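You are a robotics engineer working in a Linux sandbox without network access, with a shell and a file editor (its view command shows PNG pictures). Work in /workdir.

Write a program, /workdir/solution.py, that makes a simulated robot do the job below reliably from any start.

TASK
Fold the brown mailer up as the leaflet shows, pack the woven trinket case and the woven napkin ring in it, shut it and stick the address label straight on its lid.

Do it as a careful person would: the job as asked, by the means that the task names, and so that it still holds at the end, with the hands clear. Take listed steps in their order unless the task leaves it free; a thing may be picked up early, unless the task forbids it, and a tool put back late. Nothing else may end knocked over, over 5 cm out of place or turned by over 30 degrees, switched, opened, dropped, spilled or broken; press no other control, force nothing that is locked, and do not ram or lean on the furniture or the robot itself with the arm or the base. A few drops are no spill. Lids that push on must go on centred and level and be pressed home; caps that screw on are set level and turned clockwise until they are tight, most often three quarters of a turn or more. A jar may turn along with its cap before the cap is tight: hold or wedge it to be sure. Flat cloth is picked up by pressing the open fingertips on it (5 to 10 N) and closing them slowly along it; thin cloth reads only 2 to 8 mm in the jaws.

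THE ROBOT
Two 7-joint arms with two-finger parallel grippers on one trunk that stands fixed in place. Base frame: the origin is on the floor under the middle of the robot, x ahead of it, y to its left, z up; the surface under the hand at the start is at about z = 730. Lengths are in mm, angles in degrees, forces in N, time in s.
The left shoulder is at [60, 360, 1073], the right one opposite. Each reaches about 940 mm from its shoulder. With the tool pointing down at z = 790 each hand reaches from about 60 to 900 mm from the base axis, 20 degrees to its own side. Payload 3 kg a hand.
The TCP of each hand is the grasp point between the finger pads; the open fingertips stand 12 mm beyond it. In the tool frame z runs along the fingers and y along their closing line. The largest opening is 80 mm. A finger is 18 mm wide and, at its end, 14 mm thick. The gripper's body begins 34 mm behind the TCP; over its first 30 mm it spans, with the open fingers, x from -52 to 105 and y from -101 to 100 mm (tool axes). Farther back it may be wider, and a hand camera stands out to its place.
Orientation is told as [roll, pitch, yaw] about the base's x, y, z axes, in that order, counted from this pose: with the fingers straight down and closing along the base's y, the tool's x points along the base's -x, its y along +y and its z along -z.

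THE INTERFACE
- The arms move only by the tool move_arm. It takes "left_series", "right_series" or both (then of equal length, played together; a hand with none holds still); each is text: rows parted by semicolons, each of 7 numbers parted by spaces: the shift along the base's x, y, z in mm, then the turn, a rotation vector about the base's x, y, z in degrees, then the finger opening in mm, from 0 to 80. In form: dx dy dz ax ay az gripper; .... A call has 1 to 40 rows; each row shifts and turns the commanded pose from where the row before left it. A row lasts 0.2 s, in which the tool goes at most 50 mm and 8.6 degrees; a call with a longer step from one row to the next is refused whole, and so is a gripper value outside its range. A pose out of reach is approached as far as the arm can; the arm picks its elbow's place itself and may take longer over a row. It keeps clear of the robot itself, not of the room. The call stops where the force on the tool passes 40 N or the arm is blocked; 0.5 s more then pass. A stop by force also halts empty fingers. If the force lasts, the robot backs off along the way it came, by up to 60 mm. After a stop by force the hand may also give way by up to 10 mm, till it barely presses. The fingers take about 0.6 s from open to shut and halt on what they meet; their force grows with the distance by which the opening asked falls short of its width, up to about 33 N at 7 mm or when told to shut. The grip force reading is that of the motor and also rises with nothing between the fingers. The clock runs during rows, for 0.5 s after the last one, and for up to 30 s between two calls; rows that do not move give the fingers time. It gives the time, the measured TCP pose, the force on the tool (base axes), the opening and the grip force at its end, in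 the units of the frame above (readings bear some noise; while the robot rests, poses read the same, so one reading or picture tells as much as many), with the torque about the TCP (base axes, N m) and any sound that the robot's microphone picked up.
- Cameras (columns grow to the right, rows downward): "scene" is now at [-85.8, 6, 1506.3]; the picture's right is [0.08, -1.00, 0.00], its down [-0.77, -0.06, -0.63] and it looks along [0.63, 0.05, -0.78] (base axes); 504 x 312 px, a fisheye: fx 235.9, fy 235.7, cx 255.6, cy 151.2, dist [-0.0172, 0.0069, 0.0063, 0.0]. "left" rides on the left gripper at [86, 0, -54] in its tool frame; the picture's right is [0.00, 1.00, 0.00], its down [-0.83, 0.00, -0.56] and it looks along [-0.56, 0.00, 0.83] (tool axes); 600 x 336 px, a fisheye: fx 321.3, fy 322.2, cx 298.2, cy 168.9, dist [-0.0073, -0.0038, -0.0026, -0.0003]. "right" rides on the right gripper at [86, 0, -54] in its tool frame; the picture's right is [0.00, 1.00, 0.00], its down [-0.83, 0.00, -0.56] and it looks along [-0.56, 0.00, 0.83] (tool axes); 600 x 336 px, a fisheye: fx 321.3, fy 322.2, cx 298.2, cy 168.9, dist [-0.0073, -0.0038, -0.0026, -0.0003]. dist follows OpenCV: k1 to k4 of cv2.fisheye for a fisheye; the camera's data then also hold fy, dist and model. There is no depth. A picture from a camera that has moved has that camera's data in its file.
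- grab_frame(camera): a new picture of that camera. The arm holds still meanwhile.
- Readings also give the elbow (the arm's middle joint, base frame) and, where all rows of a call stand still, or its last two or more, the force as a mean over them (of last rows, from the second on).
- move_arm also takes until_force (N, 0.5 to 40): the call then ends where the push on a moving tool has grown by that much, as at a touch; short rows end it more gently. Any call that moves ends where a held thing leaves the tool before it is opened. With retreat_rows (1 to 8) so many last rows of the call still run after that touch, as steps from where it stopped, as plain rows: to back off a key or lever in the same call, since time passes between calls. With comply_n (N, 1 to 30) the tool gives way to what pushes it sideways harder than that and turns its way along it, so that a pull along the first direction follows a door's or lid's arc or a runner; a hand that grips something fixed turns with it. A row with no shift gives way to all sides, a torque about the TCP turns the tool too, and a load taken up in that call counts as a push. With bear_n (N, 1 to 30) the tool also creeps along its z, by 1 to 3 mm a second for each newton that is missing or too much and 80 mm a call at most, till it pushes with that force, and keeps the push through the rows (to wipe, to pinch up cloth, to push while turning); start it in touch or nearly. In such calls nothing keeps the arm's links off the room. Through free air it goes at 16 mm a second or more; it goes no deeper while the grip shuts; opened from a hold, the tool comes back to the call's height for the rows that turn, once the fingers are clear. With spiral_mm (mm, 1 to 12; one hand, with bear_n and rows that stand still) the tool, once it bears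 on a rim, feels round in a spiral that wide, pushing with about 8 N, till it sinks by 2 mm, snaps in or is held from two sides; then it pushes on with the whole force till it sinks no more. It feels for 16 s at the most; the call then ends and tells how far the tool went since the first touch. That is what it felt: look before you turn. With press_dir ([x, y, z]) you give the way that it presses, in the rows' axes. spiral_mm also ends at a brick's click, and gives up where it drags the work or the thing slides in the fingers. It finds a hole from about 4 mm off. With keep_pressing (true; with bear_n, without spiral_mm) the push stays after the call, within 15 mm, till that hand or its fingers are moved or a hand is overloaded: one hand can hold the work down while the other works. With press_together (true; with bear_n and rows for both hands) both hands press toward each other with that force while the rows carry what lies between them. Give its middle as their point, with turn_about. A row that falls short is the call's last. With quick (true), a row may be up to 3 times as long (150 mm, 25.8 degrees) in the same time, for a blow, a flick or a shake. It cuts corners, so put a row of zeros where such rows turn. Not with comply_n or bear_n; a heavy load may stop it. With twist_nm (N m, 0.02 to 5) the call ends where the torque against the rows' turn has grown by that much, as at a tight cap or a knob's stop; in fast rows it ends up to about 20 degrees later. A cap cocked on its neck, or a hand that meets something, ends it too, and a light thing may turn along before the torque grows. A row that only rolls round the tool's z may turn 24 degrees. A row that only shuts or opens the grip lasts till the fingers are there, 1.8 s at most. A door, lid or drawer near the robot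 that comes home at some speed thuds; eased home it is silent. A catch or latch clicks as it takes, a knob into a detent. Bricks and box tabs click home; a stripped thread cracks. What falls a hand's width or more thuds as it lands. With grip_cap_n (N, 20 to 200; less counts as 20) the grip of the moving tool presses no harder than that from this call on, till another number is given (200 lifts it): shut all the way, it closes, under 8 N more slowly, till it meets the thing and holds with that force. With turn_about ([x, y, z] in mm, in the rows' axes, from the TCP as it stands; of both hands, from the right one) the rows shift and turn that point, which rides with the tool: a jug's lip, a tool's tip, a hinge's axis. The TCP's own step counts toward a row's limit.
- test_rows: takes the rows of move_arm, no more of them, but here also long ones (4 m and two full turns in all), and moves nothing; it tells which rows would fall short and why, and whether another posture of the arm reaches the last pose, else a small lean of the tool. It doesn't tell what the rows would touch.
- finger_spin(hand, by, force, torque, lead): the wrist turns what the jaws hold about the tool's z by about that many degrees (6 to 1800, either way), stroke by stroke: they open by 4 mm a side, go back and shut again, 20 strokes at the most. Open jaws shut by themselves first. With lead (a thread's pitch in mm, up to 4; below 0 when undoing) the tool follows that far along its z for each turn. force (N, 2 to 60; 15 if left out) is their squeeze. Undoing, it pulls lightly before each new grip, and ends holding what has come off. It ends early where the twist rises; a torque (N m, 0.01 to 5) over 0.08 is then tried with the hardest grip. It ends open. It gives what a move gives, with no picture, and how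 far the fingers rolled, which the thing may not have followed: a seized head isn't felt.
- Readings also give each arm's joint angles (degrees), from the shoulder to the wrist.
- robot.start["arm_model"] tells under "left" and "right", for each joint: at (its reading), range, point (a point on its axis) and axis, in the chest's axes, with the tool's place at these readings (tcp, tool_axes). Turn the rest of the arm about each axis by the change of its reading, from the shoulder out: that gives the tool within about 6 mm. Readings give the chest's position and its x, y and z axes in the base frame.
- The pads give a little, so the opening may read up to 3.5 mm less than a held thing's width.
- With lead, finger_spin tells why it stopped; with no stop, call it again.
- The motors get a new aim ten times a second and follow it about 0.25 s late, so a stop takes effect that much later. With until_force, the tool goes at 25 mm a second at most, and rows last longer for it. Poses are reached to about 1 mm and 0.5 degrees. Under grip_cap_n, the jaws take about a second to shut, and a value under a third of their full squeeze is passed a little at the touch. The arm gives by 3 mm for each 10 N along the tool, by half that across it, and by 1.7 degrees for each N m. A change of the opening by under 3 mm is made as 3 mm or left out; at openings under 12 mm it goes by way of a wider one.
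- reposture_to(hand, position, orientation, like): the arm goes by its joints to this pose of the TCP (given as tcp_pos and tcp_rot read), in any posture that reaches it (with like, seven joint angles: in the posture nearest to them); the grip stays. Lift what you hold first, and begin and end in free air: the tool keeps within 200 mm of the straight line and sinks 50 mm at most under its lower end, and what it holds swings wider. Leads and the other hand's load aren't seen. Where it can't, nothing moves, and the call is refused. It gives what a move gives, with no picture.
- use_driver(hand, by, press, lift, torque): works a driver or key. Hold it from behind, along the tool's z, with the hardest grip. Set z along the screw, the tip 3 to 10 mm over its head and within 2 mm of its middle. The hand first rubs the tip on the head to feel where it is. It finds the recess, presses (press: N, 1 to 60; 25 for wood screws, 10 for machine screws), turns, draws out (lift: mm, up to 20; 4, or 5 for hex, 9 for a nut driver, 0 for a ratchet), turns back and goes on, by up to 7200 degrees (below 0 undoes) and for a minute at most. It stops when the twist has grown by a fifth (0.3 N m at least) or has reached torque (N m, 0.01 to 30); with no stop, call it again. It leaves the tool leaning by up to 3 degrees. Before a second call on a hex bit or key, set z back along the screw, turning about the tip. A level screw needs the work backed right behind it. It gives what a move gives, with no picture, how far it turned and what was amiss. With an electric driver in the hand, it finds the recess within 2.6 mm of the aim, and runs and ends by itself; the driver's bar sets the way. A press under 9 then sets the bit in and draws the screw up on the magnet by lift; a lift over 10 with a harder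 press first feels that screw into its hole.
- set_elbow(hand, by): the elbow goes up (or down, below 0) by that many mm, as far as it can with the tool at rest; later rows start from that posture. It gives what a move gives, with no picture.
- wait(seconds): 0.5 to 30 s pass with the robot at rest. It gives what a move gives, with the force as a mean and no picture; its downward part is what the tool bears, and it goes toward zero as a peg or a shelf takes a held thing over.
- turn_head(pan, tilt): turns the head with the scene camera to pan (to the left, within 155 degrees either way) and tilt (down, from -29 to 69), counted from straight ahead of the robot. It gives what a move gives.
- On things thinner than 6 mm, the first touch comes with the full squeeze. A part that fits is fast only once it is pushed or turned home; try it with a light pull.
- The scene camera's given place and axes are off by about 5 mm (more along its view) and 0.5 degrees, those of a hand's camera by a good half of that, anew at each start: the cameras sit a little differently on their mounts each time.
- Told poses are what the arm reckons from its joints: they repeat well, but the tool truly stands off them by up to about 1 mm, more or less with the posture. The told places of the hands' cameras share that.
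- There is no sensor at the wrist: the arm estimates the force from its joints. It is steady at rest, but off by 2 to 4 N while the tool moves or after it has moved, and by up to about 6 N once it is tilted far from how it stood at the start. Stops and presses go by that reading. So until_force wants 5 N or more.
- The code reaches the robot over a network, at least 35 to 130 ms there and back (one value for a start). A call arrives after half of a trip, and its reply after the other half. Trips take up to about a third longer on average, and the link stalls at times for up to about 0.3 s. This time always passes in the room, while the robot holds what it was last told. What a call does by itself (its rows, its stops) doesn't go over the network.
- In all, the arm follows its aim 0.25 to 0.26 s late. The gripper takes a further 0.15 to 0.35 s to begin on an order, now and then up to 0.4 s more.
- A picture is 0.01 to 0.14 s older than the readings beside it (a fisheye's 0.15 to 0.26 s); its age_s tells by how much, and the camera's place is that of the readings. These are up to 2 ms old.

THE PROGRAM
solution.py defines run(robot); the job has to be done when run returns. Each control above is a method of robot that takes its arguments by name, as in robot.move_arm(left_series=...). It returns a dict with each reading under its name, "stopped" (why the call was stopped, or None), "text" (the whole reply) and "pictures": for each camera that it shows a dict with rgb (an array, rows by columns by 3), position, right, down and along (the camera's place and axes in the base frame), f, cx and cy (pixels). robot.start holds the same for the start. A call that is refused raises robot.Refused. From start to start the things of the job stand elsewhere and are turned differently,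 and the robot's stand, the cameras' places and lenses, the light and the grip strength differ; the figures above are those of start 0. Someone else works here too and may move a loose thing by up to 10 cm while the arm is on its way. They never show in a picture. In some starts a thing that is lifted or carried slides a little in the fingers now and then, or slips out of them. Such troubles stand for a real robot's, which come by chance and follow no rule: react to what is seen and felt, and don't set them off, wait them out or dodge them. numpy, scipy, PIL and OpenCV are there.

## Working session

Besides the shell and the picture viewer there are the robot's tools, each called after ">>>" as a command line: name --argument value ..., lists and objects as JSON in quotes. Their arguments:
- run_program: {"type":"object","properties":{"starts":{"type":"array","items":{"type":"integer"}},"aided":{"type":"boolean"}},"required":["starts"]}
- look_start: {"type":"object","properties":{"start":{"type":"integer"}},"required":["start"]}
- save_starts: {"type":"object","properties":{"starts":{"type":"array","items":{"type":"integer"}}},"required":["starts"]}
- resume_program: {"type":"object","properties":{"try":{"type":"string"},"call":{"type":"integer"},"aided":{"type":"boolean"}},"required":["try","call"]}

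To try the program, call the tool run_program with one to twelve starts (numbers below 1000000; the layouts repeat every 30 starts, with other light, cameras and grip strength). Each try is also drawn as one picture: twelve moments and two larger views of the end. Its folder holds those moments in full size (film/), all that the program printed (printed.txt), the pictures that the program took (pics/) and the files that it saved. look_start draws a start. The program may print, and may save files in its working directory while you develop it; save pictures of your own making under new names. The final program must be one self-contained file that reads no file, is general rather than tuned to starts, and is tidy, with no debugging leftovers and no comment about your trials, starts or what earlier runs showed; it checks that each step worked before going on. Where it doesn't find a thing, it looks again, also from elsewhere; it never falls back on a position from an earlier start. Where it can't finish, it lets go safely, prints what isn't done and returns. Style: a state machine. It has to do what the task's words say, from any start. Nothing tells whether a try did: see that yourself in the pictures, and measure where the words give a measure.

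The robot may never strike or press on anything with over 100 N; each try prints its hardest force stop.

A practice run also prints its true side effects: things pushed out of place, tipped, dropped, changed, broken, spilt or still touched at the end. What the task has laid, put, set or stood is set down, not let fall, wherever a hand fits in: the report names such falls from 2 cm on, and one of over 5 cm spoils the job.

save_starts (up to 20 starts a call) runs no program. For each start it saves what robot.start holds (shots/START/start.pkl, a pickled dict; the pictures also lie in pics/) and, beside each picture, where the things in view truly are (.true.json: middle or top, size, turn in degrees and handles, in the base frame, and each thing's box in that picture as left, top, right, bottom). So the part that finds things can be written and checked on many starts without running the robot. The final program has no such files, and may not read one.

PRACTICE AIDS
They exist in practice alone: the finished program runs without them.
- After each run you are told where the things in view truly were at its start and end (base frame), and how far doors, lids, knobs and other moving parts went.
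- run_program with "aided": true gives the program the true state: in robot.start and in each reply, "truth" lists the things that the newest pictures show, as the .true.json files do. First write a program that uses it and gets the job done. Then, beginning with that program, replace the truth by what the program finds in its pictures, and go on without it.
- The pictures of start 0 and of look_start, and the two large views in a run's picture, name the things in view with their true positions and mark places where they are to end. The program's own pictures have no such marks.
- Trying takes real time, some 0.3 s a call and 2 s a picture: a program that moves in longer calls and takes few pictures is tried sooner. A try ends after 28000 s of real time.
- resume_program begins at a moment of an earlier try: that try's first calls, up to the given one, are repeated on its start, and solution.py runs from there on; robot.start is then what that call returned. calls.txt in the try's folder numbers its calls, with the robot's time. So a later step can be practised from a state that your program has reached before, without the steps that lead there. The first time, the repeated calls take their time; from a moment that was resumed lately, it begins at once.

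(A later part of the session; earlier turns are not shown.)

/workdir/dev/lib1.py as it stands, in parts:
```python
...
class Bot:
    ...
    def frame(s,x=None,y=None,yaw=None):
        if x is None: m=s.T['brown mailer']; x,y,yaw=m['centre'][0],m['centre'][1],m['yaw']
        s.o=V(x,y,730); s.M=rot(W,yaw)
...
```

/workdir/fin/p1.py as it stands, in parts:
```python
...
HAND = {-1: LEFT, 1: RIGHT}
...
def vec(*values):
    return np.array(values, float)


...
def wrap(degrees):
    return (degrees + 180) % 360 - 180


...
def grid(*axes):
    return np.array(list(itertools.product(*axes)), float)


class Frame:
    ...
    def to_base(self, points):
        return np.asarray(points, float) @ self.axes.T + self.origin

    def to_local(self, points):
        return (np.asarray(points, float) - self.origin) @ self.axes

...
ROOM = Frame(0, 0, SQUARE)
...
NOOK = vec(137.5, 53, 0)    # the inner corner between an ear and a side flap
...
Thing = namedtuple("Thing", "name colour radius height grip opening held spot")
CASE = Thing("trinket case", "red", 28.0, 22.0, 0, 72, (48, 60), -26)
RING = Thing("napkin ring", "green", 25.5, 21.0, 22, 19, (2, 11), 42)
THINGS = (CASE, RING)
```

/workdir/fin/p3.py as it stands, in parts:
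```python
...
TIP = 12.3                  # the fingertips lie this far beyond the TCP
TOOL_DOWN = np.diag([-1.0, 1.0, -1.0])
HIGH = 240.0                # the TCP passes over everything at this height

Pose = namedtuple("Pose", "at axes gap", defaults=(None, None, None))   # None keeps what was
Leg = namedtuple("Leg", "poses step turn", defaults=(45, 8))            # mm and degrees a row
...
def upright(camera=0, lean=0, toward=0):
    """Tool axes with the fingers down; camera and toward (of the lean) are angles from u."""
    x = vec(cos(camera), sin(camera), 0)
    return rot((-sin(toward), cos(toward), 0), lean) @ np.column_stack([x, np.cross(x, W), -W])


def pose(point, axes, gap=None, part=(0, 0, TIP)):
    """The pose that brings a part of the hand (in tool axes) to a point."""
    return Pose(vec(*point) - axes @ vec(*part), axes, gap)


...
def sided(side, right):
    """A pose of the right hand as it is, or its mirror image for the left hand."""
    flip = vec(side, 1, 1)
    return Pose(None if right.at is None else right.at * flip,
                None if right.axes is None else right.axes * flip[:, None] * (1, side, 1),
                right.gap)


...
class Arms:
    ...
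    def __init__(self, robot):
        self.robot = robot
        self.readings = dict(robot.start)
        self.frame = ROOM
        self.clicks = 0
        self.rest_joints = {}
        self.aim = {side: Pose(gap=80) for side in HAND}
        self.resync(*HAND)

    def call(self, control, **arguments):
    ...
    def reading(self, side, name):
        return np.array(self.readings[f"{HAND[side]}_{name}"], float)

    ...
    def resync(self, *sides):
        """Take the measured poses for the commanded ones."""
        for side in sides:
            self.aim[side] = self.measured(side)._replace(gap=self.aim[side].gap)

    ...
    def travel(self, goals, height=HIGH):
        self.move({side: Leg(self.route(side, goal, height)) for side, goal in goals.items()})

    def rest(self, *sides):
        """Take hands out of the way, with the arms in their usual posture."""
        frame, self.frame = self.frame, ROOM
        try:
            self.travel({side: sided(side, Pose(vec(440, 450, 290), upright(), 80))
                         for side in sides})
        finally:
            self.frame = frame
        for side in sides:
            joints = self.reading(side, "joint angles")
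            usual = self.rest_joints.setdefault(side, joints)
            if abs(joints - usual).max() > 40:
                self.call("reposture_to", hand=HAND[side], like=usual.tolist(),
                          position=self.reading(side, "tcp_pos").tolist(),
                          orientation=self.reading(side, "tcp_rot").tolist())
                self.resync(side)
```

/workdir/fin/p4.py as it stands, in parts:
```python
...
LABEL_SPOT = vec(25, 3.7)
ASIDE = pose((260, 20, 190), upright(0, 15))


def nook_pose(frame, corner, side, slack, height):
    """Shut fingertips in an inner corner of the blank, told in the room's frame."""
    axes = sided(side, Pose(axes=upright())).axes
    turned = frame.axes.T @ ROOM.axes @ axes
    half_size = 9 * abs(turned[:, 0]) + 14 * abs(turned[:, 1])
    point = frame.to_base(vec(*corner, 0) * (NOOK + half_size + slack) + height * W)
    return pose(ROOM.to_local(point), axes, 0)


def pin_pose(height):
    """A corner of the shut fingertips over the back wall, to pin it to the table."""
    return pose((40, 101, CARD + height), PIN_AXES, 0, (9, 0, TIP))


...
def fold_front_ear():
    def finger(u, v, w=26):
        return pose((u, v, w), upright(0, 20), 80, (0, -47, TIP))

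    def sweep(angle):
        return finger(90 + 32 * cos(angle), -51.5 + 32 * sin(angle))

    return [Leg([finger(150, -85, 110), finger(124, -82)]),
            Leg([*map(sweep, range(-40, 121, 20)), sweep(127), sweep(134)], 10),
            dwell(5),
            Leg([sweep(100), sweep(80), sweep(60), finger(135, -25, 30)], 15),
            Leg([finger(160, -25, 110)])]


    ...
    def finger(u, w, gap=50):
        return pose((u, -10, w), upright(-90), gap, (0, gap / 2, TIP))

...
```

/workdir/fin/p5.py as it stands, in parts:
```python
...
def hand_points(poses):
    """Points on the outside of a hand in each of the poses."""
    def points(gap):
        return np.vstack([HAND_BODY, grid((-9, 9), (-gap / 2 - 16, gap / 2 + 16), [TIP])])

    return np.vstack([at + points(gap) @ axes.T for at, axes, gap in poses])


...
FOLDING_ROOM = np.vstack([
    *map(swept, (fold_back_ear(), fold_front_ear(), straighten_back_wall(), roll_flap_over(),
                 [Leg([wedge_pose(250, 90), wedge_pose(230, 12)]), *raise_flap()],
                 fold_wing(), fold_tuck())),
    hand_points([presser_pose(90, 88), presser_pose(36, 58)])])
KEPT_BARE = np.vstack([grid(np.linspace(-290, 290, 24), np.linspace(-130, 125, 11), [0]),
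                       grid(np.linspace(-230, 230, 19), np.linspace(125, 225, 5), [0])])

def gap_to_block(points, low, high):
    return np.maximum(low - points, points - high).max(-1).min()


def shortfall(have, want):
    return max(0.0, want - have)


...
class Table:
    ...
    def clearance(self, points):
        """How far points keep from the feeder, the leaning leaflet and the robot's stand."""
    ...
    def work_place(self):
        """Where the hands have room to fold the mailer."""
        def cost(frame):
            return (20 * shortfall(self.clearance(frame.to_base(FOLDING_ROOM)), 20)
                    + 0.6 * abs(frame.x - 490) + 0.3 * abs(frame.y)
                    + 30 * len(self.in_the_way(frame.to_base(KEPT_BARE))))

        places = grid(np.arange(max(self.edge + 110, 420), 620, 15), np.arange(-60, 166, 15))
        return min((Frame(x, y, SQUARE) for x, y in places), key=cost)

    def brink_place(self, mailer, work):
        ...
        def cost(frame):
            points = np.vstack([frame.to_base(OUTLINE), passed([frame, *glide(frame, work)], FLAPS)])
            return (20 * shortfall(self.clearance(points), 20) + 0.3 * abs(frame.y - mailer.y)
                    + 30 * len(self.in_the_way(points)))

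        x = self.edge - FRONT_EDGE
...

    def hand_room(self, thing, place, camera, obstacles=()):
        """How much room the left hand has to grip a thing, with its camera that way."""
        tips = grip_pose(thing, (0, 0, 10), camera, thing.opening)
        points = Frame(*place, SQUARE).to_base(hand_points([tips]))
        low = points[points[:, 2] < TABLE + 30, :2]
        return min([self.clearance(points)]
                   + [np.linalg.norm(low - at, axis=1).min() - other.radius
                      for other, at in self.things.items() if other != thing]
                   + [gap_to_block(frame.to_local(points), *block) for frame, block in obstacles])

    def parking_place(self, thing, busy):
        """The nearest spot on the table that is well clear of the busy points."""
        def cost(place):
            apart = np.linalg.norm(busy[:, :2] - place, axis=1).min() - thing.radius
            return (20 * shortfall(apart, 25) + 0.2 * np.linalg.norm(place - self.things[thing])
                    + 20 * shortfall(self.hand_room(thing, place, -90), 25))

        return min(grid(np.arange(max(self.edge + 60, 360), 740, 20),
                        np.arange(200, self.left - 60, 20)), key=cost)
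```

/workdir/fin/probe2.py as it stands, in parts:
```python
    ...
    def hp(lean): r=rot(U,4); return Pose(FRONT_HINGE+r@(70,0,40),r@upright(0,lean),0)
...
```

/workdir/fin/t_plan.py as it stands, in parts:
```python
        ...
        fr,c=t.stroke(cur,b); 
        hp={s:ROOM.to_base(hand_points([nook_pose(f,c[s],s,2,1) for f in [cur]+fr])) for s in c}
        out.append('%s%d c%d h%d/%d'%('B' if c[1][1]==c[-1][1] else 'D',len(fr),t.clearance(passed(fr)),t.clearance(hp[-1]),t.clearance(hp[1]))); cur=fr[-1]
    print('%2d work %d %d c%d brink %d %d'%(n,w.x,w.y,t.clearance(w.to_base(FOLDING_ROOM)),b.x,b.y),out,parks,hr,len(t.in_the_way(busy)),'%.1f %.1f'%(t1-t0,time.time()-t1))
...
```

```bash
cd /workdir/fin; python3 - <<'E'
import re
s=open('p3.py').read()
s=s.replace('''HIGH = 240.0                # the TCP passes over everything at this height
''','''HIGH = 240.0                # the TCP passes over everything at this height
ELBOW_OUT = [-116, 31, 110, 137, -34, 60, -75]  # a posture at rest that keeps the arms apart
''')
s=s.replace("        self.rest_joints = {}\n","")
a=s.index("    def rest(self")
s=s[:a]+'''    def rest(self, *sides):
        """Take hands out of the way, with the elbows turned outward."""
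        frame, self.frame = self.frame, ROOM
        try:
            self.travel({side: sided(side, Pose(vec(440, 520, 290), upright(), 80))
                         for side in sides})
        finally:
            self.frame = frame
        for side in sides:
            if abs(self.reading(side, "joint angles") - ELBOW_OUT).max() > 20:
                self.call("reposture_to", hand=HAND[side], like=ELBOW_OUT,
                          position=self.reading(side, "tcp_pos").tolist(),
                          orientation=self.reading(side, "tcp_rot").tolist())
                self.resync(side)
'''
open('p3.py','w').write(s)

s=open('p4.py').read()
a=s.index("def nook_pose"); b=s.index("def pin_pose")
s=s[:a]+'''def nook_pose(frame, corner, camera, slack, height):
    """Shut fingertips in an inner corner of the blank, told in the room's frame."""
    turned = frame.axes.T @ ROOM.axes @ upright(camera)
    half_size = 9 * abs(turned[:, 0]) + 14 * abs(turned[:, 1])
    point = frame.to_base(vec(*corner, 0) * (NOOK + half_size + slack) + height * W)
    return pose(ROOM.to_local(point), upright(camera), 0)


'''+s[b:]
s=s.replace("ASIDE = pose((260, 20, 190), upright(0, 15))","ASIDE = pose((260, 20, 190), upright(0, 15))\nOVER_FLAP = pose((200, -10, 180), upright(0, -8), 80)")
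s=s.replace("finger(150, -85, 110), finger(124, -82)","finger(135, -70, 100), finger(128, -82, 70), finger(124, -82)")
open('p4.py','w').write(s)

s=open('p5.py').read()
a=s.index("KEPT_BARE ="); b=s.index("def gap_to_block")
s=s[:a]+'''KEPT_BARE = np.vstack([grid(np.linspace(-215, 215, 19), np.linspace(-130, 225, 15), [0]),
                       FOLDING_ROOM[FOLDING_ROOM[:, 2] < 34]])


'''+s[b:]
s=s.replace("places = grid(np.arange(max(self.edge + 110, 420), 620, 15), np.arange(-60, 166, 15))","places = grid(np.arange(max(self.edge + 110, 420), 620, 15), np.arange(-30, 226, 15))")
s=s.replace("+ 0.6 * abs(frame.x - 490) + 0.3 * abs(frame.y)","+ 0.6 * abs(frame.x - 500) + 0.3 * abs(frame.y)")
s=s.replace("(20 * shortfall(self.clearance(points), 20) + 0.3 * abs(frame.y - mailer.y)\n","(20 * shortfall(self.clearance(points), 20)\n                    + 0.2 * abs(frame.y - mailer.y) + 0.2 * abs(frame.y - work.y)\n")
a=s.index("    def hand_room")
s=s[:a]+'''    def nook_camera(self, side, corner, frames):
        """Which way a hand's camera points while its fingers are in a corner of the blank."""
        def cost(camera):
            poses = [nook_pose(frame, corner, camera, 12, 1) for frame in frames]
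            room = self.clearance(ROOM.to_base(hand_points(poses)))
            return 10 * shortfall(room, 25) + abs(wrap(camera - outward)) / 3

        outward = 90 - 90 * side
        return min((outward + side * turn for turn in range(-135, 91, 15)), key=cost)

'''+s[a:]
s=s.replace("np.arange(200, self.left - 60, 20)), key=cost)","np.arange(200, self.left - 69, 20)), key=cost)")
open('p5.py','w').write(s)
s=open('p1.py').read()
s=s.replace('''RING = Thing("napkin ring", "green", 25.5, 21.0, 22, 19, (2, 11), 42)''','''RING = Thing("napkin ring", "green", 25.5, 21.0, 22, 22, (2, 11), 45)''')
open('p1.py','w').write(s)
s=open('t_plan.py').read()
s=s.replace("hp={s:ROOM.to_base(hand_points([nook_pose(f,c[s],s,2,1) for f in [cur]+fr])) for s in c}","cam={s:t.nook_camera(s,c[s],[cur]+fr) for s in c}; hp={s:ROOM.to_base(hand_points([nook_pose(f,c[s],cam[s],12,1) for f in [cur]+fr])) for s in c}")
s=s.replace("h%d/%d'%(","h%d/%d %d/%d'%(").replace("t.clearance(hp[1])));","t.clearance(hp[1]),cam[-1],cam[1]));")
open('t_plan.py','w').write(s)
E
python3 t_plan.py
```

```text
import 0.0 23608 265
 0 work 462 0 c31 brink 421 -30 ['D5 c20 h134/71 180/0', 'B4 c20 h134/34 180/-60'] [array([537., 360.]), array([597., 280.])] [79, 67] 0 0.9 0.2
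 1 work 447 60 c21 brink 421 30 ['D22 c13 h39/26 240/-135', 'D21 c34 h97/30 180/60', 'B4 c63 h144/54 180/0'] [array([517., 420.])] [123] 0 1.5 0.7
 2 work 495 210 c31 brink 320 15 ['D10 c23 h66/9 180/-135', 'B4 c33 h120/26 180/-120'] [array([640., 480.]), array([400., 480.])] [47, 120] 0 1.3 0.2
 3 work 510 135 c21 brink 320 -30 ['B5 c33 h111/19 180/-15'] [array([360., 400.]), array([640., 400.])] [120, 77] 0 1.1 0.1
 4 work 495 30 c30 brink 327 -60 ['B7 c32 h107/47 180/0'] [array([420., 320.])] [150] 0 1.0 0.1
 5 work 497 150 c32 brink 411 30 ['B7 c38 h78/37 180/15'] [array([627., 420.]), array([407., 420.])] [61, 79] 0 1.1 0.1
 6 work 501 105 c24 brink 415 45 ['B9 c-1 h56/30 180/-30'] [array([631., 380.]), array([411., 380.])] [121, 160] 0 1.0 0.1
 7 work 499 105 c27 brink 473 -15 ['D4 c26 h116/89 180/0', 'B4 c34 h116/24 180/-90'] [array([709., 380.])] [14] 0 0.7 0.2
 8 work 495 135 c25 brink 369 30 ['D8 c30 h54/32 180/-30', 'B4 c60 h141/40 180/0'] [array([640., 420.]), array([400., 400.])] [89, 118] 0 1.2 0.2
 9 work 493 165 c24 brink 407 45 ['B7 c29 h167/29 180/-30'] [array([623., 440.]), array([403., 440.])] [72, 107] 0 1.0 0.1
10 work 495 150 c32 brink 320 -45 ['B7 c32 h103/-4 180/-120'] [array([640., 420.]), array([400., 420.])] [104, 146] 0 1.1 0.1
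11 work 503 165 c29 brink 417 -15 ['B7 c-1 h98/-13 180/0'] [array([633., 440.]), array([713., 440.])] [15, 77] 0 1.0 0.1
12 work 506 150 c25 brink 405 60 ['D13 c30 h35/52 180/0', 'D13 c39 h90/44 180/0', 'B4 c85 h167/48 180/0'] [array([661., 420.]), array([401., 420.])] [65, 128] 0 1.6 0.8
13 work 447 15 c20 brink 421 30 ['D35 c5 h55/-13 180/15', 'B4 c5 h144/31 180/-75'] [array([577., 380.]), array([397., 440.])] [151, 114] 0 2.0 0.5
14 work 495 165 c31 brink 377 -15 ['D5 c20 h62/-13 180/0', 'B4 c40 h160/1 180/-135'] [array([680., 440.]), array([620., 480.])] [69, 159] 0 1.5 0.2
15 work 495 165 c23 brink 363 15 ['D25 c22 h52/2 180/-90', 'D18 c20 h27/7 180/-120', 'B4 c67 h154/27 180/15'] [array([560., 520.]), array([380., 440.])] [98, 104] 0 2.1 1.2
16 work 443 -15 c18 brink 417 -15 ['B3 c36 h178/27 180/15'] [] [] 0 0.7 0.1
17 work 510 210 c22 brink 359 45 ['B7 c4 h46/23 180/-120'] [array([640., 480.]), array([420., 480.])] [85, 135] 0 1.7 0.1
18 work 480 195 c20 brink 377 45 ['D17 c16 h27/-5 180/-135', 'D14 c16 h34/14 180/-120', 'B4 c53 h154/16 180/-120'] [array([620., 480.])] [180] 0 1.3 0.5
19 work 495 105 c23 brink 373 -45 ['D7 c30 h58/30 180/-90', 'B4 c58 h164/30 180/-90'] [array([640., 380.]), array([720., 380.])] [32, 71] 0 1.7 0.3
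20 work 446 60 c26 brink 405 0 ['D7 c40 h90/29 180/-15', 'B4 c60 h141/24 180/0'] [array([581., 340.])] [160] 0 1.4 0.2
21 work 495 105 c32 brink 409 -60 ['D22 c21 h35/-13 240/0', 'D18 c20 h61/-13 180/0', 'B4 c31 h112/-2 180/-45'] [array([405., 380.]), array([625., 380.])] [136, 167] 0 1.9 1.0
22 work 435 225 c23 brink 363 60 ['B6 c37 h163/0 180/-15'] [array([580., 500.]), array([720., 300.])] [38, 98] 0 1.7 0.1
23 work 495 210 c20 brink 371 60 ['B8 c26 h171/13 180/-45'] [array([640., 480.]), array([720., 480.])] [77, 38] 0 1.8 0.1
24 work 577 45 c30 brink 551 -60 ['B5 c35 h159/27 180/-135'] [array([707., 320.]), array([707., 380.])] [32, 34] 0 0.6 0.1
25 work 435 120 c21 brink 320 60 ['B5 c29 h85/61 180/0'] [array([580., 400.])] [96] 0 1.0 0.1
26 work 433 0 c40 brink 407 -60 ['B9 c12 h129/28 180/30'] [array([563., 280.])] [130] 0 0.9 0.2
27 work 494 135 c20 brink 423 60 ['D13 c28 h24/72 240/0', 'D13 c34 h108/26 180/0', 'B4 c50 h132/26 180/0'] [array([639., 420.]), array([399., 400.])] [103, 116] 0 1.4 0.5
28 work 495 120 c29 brink 320 0 ['D22 c27 h33/27 240/-15', 'B4 c33 h120/31 180/0'] [array([640., 400.]), array([400., 400.])] [111, 137] 0 1.7 0.5
29 work 495 210 c29 brink 320 30 ['B8 c33 h97/6 180/-120'] [array([640., 480.]), array([400., 480.])] [83, 143] 0 1.6 0.1
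```

```bash
cd /workdir; grep -n -i "drag\|slide\|fric" dev/e?.py dev/e1?.py dev/e2[0-6].py | cut -c1-220 | head -20; for r in 003 004 005 006; do echo == $r; head -c 1800 runs/${r}_start0/log.txt 2>/dev/null || head -c 1800 runs/${r}_start0/printed.txt; done
```

```text
dev/e19.py:3:    if x>600: return drag(b)
dev/e19.py:44:def drag(b):
dev/e19.py:48:    b.go(L,(b.cmd(L)+V(0,60,0),),step=8,bear_n=8); b.S('drag60')
dev/e19.py:51:    b.go(L,(b.cmd(L)+V(0,160,0),),step=20,bear_n=8); b.S('drag160'); 
== 003
/workdir/runs/003_start0 ['.link', 'solution.py', 'printed.txt', 'pics'] True
[{"name": "brown mailer", "centre": [410.0, -30.0, 731.0], "size": [186.0, 103.0, 3.0], "yaw": -84.0, "tilt": 0, "foot_top_z": [730.0, 733.0]}, {"name": "woven trinket case", "centre": [421.0, 275.0, 741.0], "size": [56.0, 56.0, 22.0], "yaw": -167.0, "tilt": 0, "foot_top_z": [730.0, 752.0]}, {"name"
  t1.4 r cmd [ 660.8 -110.  1047.4] pos [660.1, -109.8, 1048.1] rot [0.0, -24.7, -0.1] F [-1.3, -1.7, 1.5] gap 79.9 stop None
['stopped', 'text', 'clock', 'left_tcp_pos', 'left_tcp_rot', 'left_wrist_force', 'left_torque', 'left_finger_gap', 'left_grasp_force', 'left_joint angles', 'left_elbow', 'right_tcp_pos', 'right_tcp_rot', 'right_wrist_force', 'right_torque', 'right_finger_gap', 'right_grasp_force', 'right_joint angles', 'right_elbow', "right joints allow a turn about the tool's z of", 'chest position', 'chest axes', 'head pan, tilt', 'truth', 'pictures'] None
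taken
  t2.4 r cmd [ 741.5 -110.  1016.2] pos [741.6, -110.0, 1016.2] rot [0.0, -29.8, -0.1] F [-0.9, -2.7, 1.5] gap 79.9 stop None
['stopped', 'text', 'clock', 'left_tcp_pos', 'left_tcp_rot', 'left_wrist_force', 'left_torque', 'left_finger_gap', 'left_grasp_force', 'left_joint angles', 'left_elbow', 'right_tcp_pos', 'right_tcp_rot', 'right_wrist_force', 'right_torque', 'right_finger_gap', 'right_grasp_force', 'right_joint angles', 'right_elbow', "right joints allow a turn about the tool's z of", 'chest position', 'chest axes', 'head pan, tilt', 'truth', 'pictures'] None
  t3.8 r cmd [ 741.5   60.  1016.2] pos [741.0, 59.1, 1016.5] rot [-0.1, -29.9, -0.2] F [0.0, -0.5, 1.3] gap 79.9 stop None
['stopped', 'text', 'clock', 'left_tcp_pos', 'left_tcp_rot', 'left_wrist_force', 'left_torque', 'left_finger_gap', 'left_grasp_force', 'left_joint == 004
0 0 f0 [ 0.3 -0.1  2.2] stop 742.5 [-1.   0.8  2.4] stopped in row 11 (r [(741.0, 742.4, 5.8), (739.5, 742.4, 11.0), (738.0, 742.4, 13.9)] 9
0 15 f0 [-2.1 -1.5  1.9] stop 744.5 [-0.7  0.5  2.2] stopped in row 9 (ri [(743.0, 744.5, 5.2), (741.5, 744.5, 10.4), (740.0, 744.5, 14.0)] 18
0 30 f0 [-1.   0.5  2.3] stop 745.4 [-1.7  1.4  2.1] stopped in row 9 (ri [(743.9, 745.4, 4.6), (742.4, 745.4, 11.0), (740.9, 745.4, 14.3)] 25
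0 45 f0 [-1.8  1.5  1.6] stop 745.2 [-2.2  0.5  3.6] stopped in row 8 (ri [(743.7, 745.2, 6.8), (742.2, 745.1, 12.9), (740.7, 745.1, 16.8)] 33
0 -15 f0 [-0.7 -1.4  1.9] stop 744.4 [-1.9 -1.6  3.4] stopped in row 10 (r [(742.9, 744.4, 7.7), (741.4, 744.4, 10.6), (739.9, 744.4, 15.5)] 43
0 -30 f0 [-0.4 -1.9  2. ] stop 762.8 [-0.4 -0.6  2.2] None [(728.5, 761.5, 2.4), (727.0, 759.8, 2.1), (725.5, 758.8, 2.1)] 51
10 0 f0 [-1.4 -0.9  1.1] stop 761.7 [-0.5 -0.6  2.4] None [(728.5, 760.8, 3.1), (727.0, 758.9, 3.8), (725.5, 758.0, 3.1)] 60
20 0 f0 [-0.9  1.   2.2] stop 761.9 [-1.5 -0.4  3.8] None [(728.5, 760.3, 2.5), (727.0, 758.8, 2.4), (725.5, 757.2, 2.9)] 70
-10 0 f0 [-0.4 -1.7  1.4] stop 761.0 [-0.9 -1.3  2.4] None [(728.5, 759.8, 2.6), (727.0, 758.3, 2.6), (725.5, 756.7, 1.8)] 79
-20 0 f0 [-0.2 -0.5  0.6] stop 761.1 [ 0.5 -0.5  1.8] None [(728.5, 759.7, 1.4), (727.0, 758.0, 0.8), (725.5, 757.0, 1.1)] 89
0 0 f0 [-1.7  0.1  1.1] stop 760.9 [-0.2  0.5  2.1] None [(728.5, 758.6, 1.6), (727.0, 757.9, 1.9), (725.5, 756.4, 2.3)] 99
clock: 92.6
left_tcp_pos: [624.7, 314.6, 1047.3]
left_tcp_rot: [0.1, 0.0, -0.1]
left_wrist_force: [1.7, -1.0, 0.3]
left_torque: [0.03, 0.05, -0.09]
left_finger_gap: 79.9
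left_grasp_force: 0.1
left_joint angles: [5.5, 4.5, -0.9, 116.6, 0.0, 59.0, 4.5]
left_elbow: [166.9, 351.0, 1382.0]
right_tcp_pos: [482.3, -380.1, 756.4]
right_tcp_== 005
  t3.0 l cmd [402.9  39.6 880. ] pos [402.1, 38.8, 879.7] rot [0.1, -0.1, -84.2] F [1.4, 0.5, 1.8] gap 50.0 stop None
  t3.0 r cmd [ 433.7 -263.8  880. ] pos [433.2, -263.8, 880.4] rot [0.0, -0.3, 95.7] F [1.1, -0.6, 3.4] gap 40.0 stop None
hold Fr[0.  0.  1.8] Fl[-1.6  1.6 11.8] | box [410.0, -30.0, 731.0] -84.0 0  back=0 front=0 LbackEar=0 LfrontEar=0 Linner=-0 Lwing=0 Louter=0 Ltop=-0 lid=-0 Rinner=-0 Rtop=-0
down Fr[-1.  -0.3  2.9] Fl[-1.3  1.3 12. ] | box [410.0, -31.0, 731.0] -84.0 0  back=0 front=0 LbackEar=0 LfrontEar=0 Linner=-0 Louter=0 Ltop=-0 RfrontEar=-0 Rinner=-0 Router=-0 Rtop=-0
push Fr[-0.2 -7.9  0.5] Fl[-1.2  1.2 11.5] | box [410.0, -31.0, 731.0] -84.0 0  back=0 front=0 LbackEar=0 LfrontEar=0 Linner=-0 Louter=0 Ltop=-0 RfrontEar=-0 Rinner=-0 Router=0 Rtop=-0
th3 Fr[ 0.4 -6.4 -0.3] Fl[-0.7  2.6 12. ] | box [410.0, -30.0, 731.0] -84.0 0  back=0 front=0 LbackEar=0 LfrontEar=0 Linner=-0 Louter=0 Ltop=-0 RfrontEar=-0 Rinner=1 Router=2 Rtop=1
th6 Fr[-0.1 -1.3  0.3] Fl[-0.7  2.7 12.8] | box [410.0, -30.0, 731.0] -84.0 0  back=0 front=0 LbackEar=0 LfrontEar=0 Linner=-0 Louter=0 Ltop=-0 RfrontEar=0 Rinner=1 Router=0 Rtop=1
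th10 Fr[0.3 0.  0.4] Fl[-0.2  2.  11.5] | box [410.0, -30.0, 731.0] -84.0 0  back=0 front=0 LbackEar=0 LfrontEar=0 Linner=-0 Louter=0 Ltop=-0 RfrontEar=-0 Rinner=1 Router=0 Rtop=1
th15 Fr[-0.2 -1.2 -0.7] Fl[-0.8  2.3 12.8] | box [410.0, -30.0, 731.0] -84.0 0  back=0 front=0 LbackEar=0 LfrontEar=0 Linner=-0 Louter=0 Ltop=-0 RfrontEar=-0 Rinner=1 Router=0 Rtop=1
th20 Fr[-0.5 -1.5  0.3] Fl[ 0.   1.8 11.3] | box [410.0, -30.0, 731.0] -84.0 0  back=0 front=0 LbackEar=0 LfrontEar=0 Linner=-0 Louter=0 Ltop=-0 RfrontEar=-0 Rinner=1 Router=0 Rtop=1
th30 Fr[-0.9 -0.3  0.2] Fl[-0.4  2.1 12.5] | box [410.0, -30.0, 731.0] -84.0 0  back=0 front=0 LbackEar=== 006
  t3.0 l cmd [ 4.07e+02 -2.00e-01  8.80e+02] pos [406.1, -0.5, 879.9] rot [-0.2, 0.0, -84.1] F [1.6, 0.9, 1.3] gap 50.0 stop None
  t3.0 r cmd [ 433.7 -263.8  880. ] pos [433.9, -263.7, 880.8] rot [-0.1, -0.3, 95.7] F [1.0, -0.3, 3.1] gap 40.0 stop None
hold Fr[0.8 0.6 1.5] Fl[-1.7  0.2 13. ] z880.8 | box [410.0, -30.0, 731.0] -84.0 0  back=0 front=0 LbackEar=0 LfrontEar=0 Linner=-0 Louter=0 Ltop=-0 lid=-0 RbackEar=0 Rinner=-0 Router=0
push (40, 2, 11.8, 4, 0.1) Fr[ 0.4 -7.7  0.4] Fl[-1.1  0.5 12.5] z742.7 | box [410.0, -30.0, 731.0] -84.0 0  back=0 front=0 LbackEar=0 LfrontEar=0 Louter=0 Ltop=-0 RbackEar=0 RfrontEar=0 Rinner=-0 Router=0 Rtop=-0
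  lifted Fr[-1.2 -1.1  0.1] Fl[-0.7  1.3 13.2] z790.4 | box [410.0, -29.0, 731.0] -84.0 0  back=0 front=0 LbackEar=0 LfrontEar=0 Louter=0 Ltop=-0 RbackEar=0 RfrontEar=0 Rinner=1 Router=0 Rtop=1
  rel Fr[-1.   0.8  0.5] Fl[ 0.4  4.1 14.7] z800.4 | box [410.0, -29.0, 731.0] -84.0 0  back=0 front=0 LbackEar=0 LfrontEar=0 Linner=-0 Louter=0 Ltop=-0 lid=0 Rinner=1 Router=0 Rtop=1
  flat Fr[-0.1 -0.3 -1.6] Fl[ 0.6  3.1 13.8] z790.4 | box [410.0, -30.0, 731.0] -84.0 0  back=0 front=0 LbackEar=0 LfrontEar=0 Louter=0 Ltop=-0 RbackEar=0 RfrontEar=0 Rinner=0 Router=0 Rtop=-0
push (0, 2, 11.8, 4, 0.1) Fr[ 0.7 -5.8  1.6] Fl[ 0.3  2.9 14.2] z742.7 | box [410.0, -30.0, 731.0] -84.0 0  back=0 front=0 LbackEar=0 LfrontEar=0 Louter=0 Ltop=-0 RbackEar=0 RfrontEar=0 Rinner=0 Router=0 Rtop=-0
  lifted Fr[ 0.4 -1.2 -0.2] Fl[ 0.8  2.6 13.1] z792.1 | box [410.0, -30.0, 731.0] -84.0 0  back=0 front=0 LbackEar=0 LfrontEar=0 Louter=0 Ltop=-0 RbackEar=0 RfrontEar=0 Rinner=1 Router=0 Rtop=1
  rel Fr[-1.3  0.5  0.7] Fl[ 0.1  3.8 15.5] z801.1 | box [410.0, -30.0, 731.0] -84.0 0  back=0 front=0 LbackEar=0 LfrontEar=0 Linner=-0 Louter=0 Ltop=-0 lid=-0 Rinner=1 
```

```bash
cd /workdir; sed -n '44,60p' dev/e19.py | cut -c1-220; grep -h "drag\|turn" runs/022_*/log.txt runs/023_*/log.txt | cut -c1-200 | head -20
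```

```text
def drag(b):
    H=hand(90); print(b.M.T@V(1,0,0))
    b.mv([at((40,0,120),H,g=80),at((0,0,7),H)],[at((-250,200,200),H,g=0)]); b.J(); b.pic(L)
    b.bear(L,8); b.S('bear')
    b.go(L,(b.cmd(L)+V(0,60,0),),step=8,bear_n=8); b.S('drag60')
    b.go(L,(b.cmd(L)+V(0,0,0),rot(W,20)@H),ang=4,bear_n=8); b.S('rot20')
    b.go(L,(b.cmd(L)+V(0,0,0),H),ang=8,bear_n=8); b.S('rot0')
    b.go(L,(b.cmd(L)+V(0,160,0),),step=20,bear_n=8); b.S('drag160'); 
    b.by(L,(0,0,20)); b.pic('scene'); b.frame(); b.S('free')
    b.go(L,at((30,40,20),hand(90,25,-90),low(hand(90,25,-90))),at((30,40,6),hand(90,25,-90),low(hand(90,25,-90)))); b.bear(L,20,press_dir=[0,0,-1]); b.S('bear')
    b.go(R,at((-55,235,80),H),at((-55,235,8),H)); b.J(); b.pic(R)
    for z in(-5,-15,-30,-50):
        b.go(R,at((-55,235+z*0.2,z),H),step=3); b.S('down%d'%z,th=.5)
    b.pic('scene'); b.by(R,(0,0,90)); b.S('rel',th=.5)
4 t7 drag60 l[-0.5 57.4 15.3] F[ 2 -4 12] r[-250.   200.4  212.4] F[1 0 0] | 579 26 731 87 0  
7 t11 drag160 l[ 0.5 73.8 15.4] F[0 1 1] r[-250.   200.4  212.4] F[1 0 2] | 570 25 731 87 0  
left joints allow a turn about the tool's z of: [270.0, -140.0]
4 t10 turn l[576.7 124.6  17.2] F[-4 -1  8] r[507.8 -73.6  17.5] F[ 4 -2  6] | 520 45 731 -131 0  
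10 t19 turn l[497.1 128.5  17.7] F[-3  0  1] r[528.9 -80.9  17.3] F[-1 -1  1] | 488 35 732 -115 0  
16 t26 turn l[509.8 126.1  17.2] F[-2  0  3] r[547.6 -81.7  17.9] F[-1  0  0] | 501 38 731 -122 0  
```

```bash
cd /workdir/fin; python3 - <<'E'
s=open('p4.py').read()
a=s.index("def nook_pose"); b=s.index("def pin_pose")
s=s[:a]+'''def nook_pose(frame, corner, stance, slack, height):
    """Shut fingertips in an inner corner of the blank, told in the room's frame.

    stance is the camera's way and a lean away from it; leaning, only one edge comes down.
    """
    camera, lean = stance
    half_width = 3 if lean else 9
    turned = frame.axes.T @ ROOM.axes @ upright(camera)
    half_size = half_width * abs(turned[:, 0]) + 14 * abs(turned[:, 1])
    point = frame.to_base(vec(*corner, 0) * (NOOK + half_size + slack) + height * W)
    low_edge = ROOM.to_local(point) - half_width * upright(camera)[:, 0]
    return pose(low_edge, upright(camera, -lean, camera), 0, (-9, 0, TIP))


'''+s[b:]
open('p4.py','w').write(s)
s=open('p5.py').read()
a=s.index("    def nook_camera"); b=s.index("    def hand_room")
s=s[:a]+'''    def nook_stance(self, side, corner, frames):
        """How a hand stands so that it has room while its fingers are in a corner of the blank."""
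        def cost(stance):
            poses = [nook_pose(frame, corner, stance, 12, 1) for frame in frames]
            room = self.clearance(ROOM.to_base(hand_points(poses)))
            return 10 * shortfall(room, 22) + abs(stance[0] - outward) / 3 + 2 * stance[1]

        outward = 90 - 90 * side
        return min(grid(outward + side * np.arange(-120, 76, 15), (0, 15, 24)), key=cost)

'''+s[b:]
open('p5.py','w').write(s)
s=open('t_plan.py').read()
s=s.replace("nook_camera","nook_stance").replace("%d/%d'%(","%s/%s'%(").replace("h%d/%d %s","h%d/%d %s")
open('t_plan.py','w').write(s)
E
python3 t_plan.py | sed 's/array//g; s/\[180\. *0\.\]//g'
```

```text
import 0.0 23608 265
 0 work 462 0 c31 brink 421 -30 ['D5 c20 h134/71 /[0. 0.]', 'B4 c20 h134/34 /[-60.   0.]'] [([537., 360.]), ([597., 280.])] [79, 67] 0 1.3 0.7
 1 work 447 60 c21 brink 421 30 ['D22 c13 h24/27 [225.   0.]/[-30.  15.]', 'D21 c34 h97/23 /[-30.   0.]', 'B4 c63 h144/54 /[0. 0.]'] [([517., 420.])] [123] 0 1.4 1.3
 2 work 495 210 c31 brink 320 15 ['D10 c23 h66/24 /[60. 24.]', 'B4 c33 h120/26 /[-120.    0.]'] [([640., 480.]), ([400., 480.])] [47, 120] 0 1.5 0.4
 3 work 510 135 c21 brink 320 -30 ['B5 c33 h111/19 /[-15.   0.]'] [([360., 400.]), ([640., 400.])] [120, 77] 0 1.1 0.1
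 4 work 495 30 c30 brink 327 -60 ['B7 c32 h107/47 /[0. 0.]'] [([420., 320.])] [150] 0 1.2 0.2
 5 work 497 150 c32 brink 411 30 ['B7 c38 h78/37 /[15.  0.]'] [([627., 420.]), ([407., 420.])] [61, 79] 0 1.4 0.2
 6 work 501 105 c24 brink 415 45 ['B9 c-1 h56/30 /[-30.   0.]'] [([631., 380.]), ([411., 380.])] [121, 160] 0 0.9 0.2
 7 work 499 105 c27 brink 473 -15 ['D4 c26 h116/89 /[0. 0.]', 'B4 c34 h116/24 /[-90.   0.]'] [([709., 380.])] [14] 0 0.9 0.4
 8 work 495 135 c25 brink 369 30 ['D8 c30 h54/32 /[-30.   0.]', 'B4 c60 h141/40 /[0. 0.]'] [([640., 420.]), ([400., 400.])] [89, 118] 0 1.6 0.5
 9 work 493 165 c24 brink 407 45 ['B7 c29 h167/29 /[-30.   0.]'] [([623., 440.]), ([403., 440.])] [72, 107] 0 1.2 0.2
10 work 495 150 c32 brink 320 -45 ['B7 c32 h103/16 /[15. 24.]'] [([640., 420.]), ([400., 420.])] [104, 146] 0 1.2 0.2
11 work 503 165 c29 brink 417 -15 ['B7 c-1 h98/19 /[-15.  24.]'] [([633., 440.]), ([713., 440.])] [15, 77] 0 0.9 0.1
12 work 506 150 c25 brink 405 60 ['D13 c30 h35/52 /[0. 0.]', 'D13 c39 h90/44 /[0. 0.]', 'B4 c85 h167/48 /[0. 0.]'] [([661., 420.]), ([401., 420.])] [65, 128] 0 1.2 0.8
13 work 447 15 c20 brink 421 30 ['D35 c5 h55/6 /[30. 24.]', 'B4 c5 h144/31 /[-75.   0.]'] [([577., 380.]), ([397., 440.])] [151, 114] 0 1.4 0.7
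14 work 495 165 c31 brink 377 -15 ['D5 c20 h62/9 /[15. 24.]', 'B4 c40 h160/27 /[ 0. 24.]'] [([680., 440.]), ([620., 480.])] [69, 159] 0 1.0 0.3
15 work 495 165 c23 brink 363 15 ['D25 c22 h52/18 /[75. 24.]', 'D18 c20 h27/21 /[45. 24.]', 'B4 c67 h154/27 /[15.  0.]'] [([560., 520.]), ([380., 440.])] [98, 104] 0 2.0 1.2
16 work 443 -15 c18 brink 417 -15 ['B3 c36 h178/22 /[0. 0.]'] [] [] 0 0.7 0.1
17 work 510 210 c22 brink 359 45 ['B7 c4 h46/23 /[-120.    0.]'] [([640., 480.]), ([420., 480.])] [85, 135] 0 1.2 0.2
18 work 480 195 c20 brink 377 45 ['D17 c16 h27/9 /[ 0. 24.]', 'D14 c16 h34/22 /[15. 24.]', 'B4 c53 h154/27 /[ 0. 24.]'] [([620., 480.])] [180] 0 1.3 0.8
19 work 495 105 c23 brink 373 -45 ['D7 c30 h58/30 /[-90.   0.]', 'B4 c58 h164/30 /[-90.   0.]'] [([640., 380.]), ([720., 380.])] [32, 71] 0 1.0 0.3
20 work 446 60 c26 brink 405 0 ['D7 c40 h90/29 /[-15.   0.]', 'B4 c60 h141/24 /[0. 0.]'] [([581., 340.])] [160] 0 1.0 0.3
21 work 495 105 c32 brink 409 -60 ['D22 c21 h35/22 [240.   0.]/[ 0. 24.]', 'D18 c20 h61/25 /[ 0. 24.]', 'B4 c31 h112/27 /[ 0. 24.]'] [([405., 380.]), ([625., 380.])] [136, 167] 0 1.6 1.2
22 work 435 225 c23 brink 363 60 ['B6 c37 h163/21 /[45. 24.]'] [([580., 500.]), ([720., 300.])] [38, 98] 0 1.1 0.1
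23 work 495 210 c20 brink 371 60 ['B8 c26 h171/27 /[ 0. 24.]'] [([640., 480.]), ([720., 480.])] [77, 38] 0 1.2 0.2
24 work 577 45 c30 brink 551 -60 ['B5 c35 h159/27 /[ 0. 24.]'] [([707., 320.]), ([707., 380.])] [32, 34] 0 0.4 0.1
25 work 435 120 c21 brink 320 60 ['B5 c29 h85/61 /[0. 0.]'] [([580., 400.])] [96] 0 1.0 0.2
26 work 433 0 c40 brink 407 -60 ['B9 c12 h129/28 /[30.  0.]'] [([563., 280.])] [130] 0 0.9 0.3
27 work 494 135 c20 brink 423 60 ['D13 c28 h24/72 [240.   0.]/[0. 0.]', 'D13 c34 h108/26 /[0. 0.]', 'B4 c50 h132/26 /[0. 0.]'] [([639., 420.]), ([399., 400.])] [103, 116] 0 1.3 0.8
28 work 495 120 c29 brink 320 0 ['D22 c27 h23/27 [225.   0.]/[-15.   0.]', 'B4 c33 h120/31 /[0. 0.]'] [([640., 400.]), ([400., 400.])] [111, 137] 0 1.2 0.7
29 work 495 210 c29 brink 320 30 ['B8 c33 h97/24 /[60. 24.]'] [([640., 480.]), ([400., 480.])] [83, 143] 0 1.2 0.2
```

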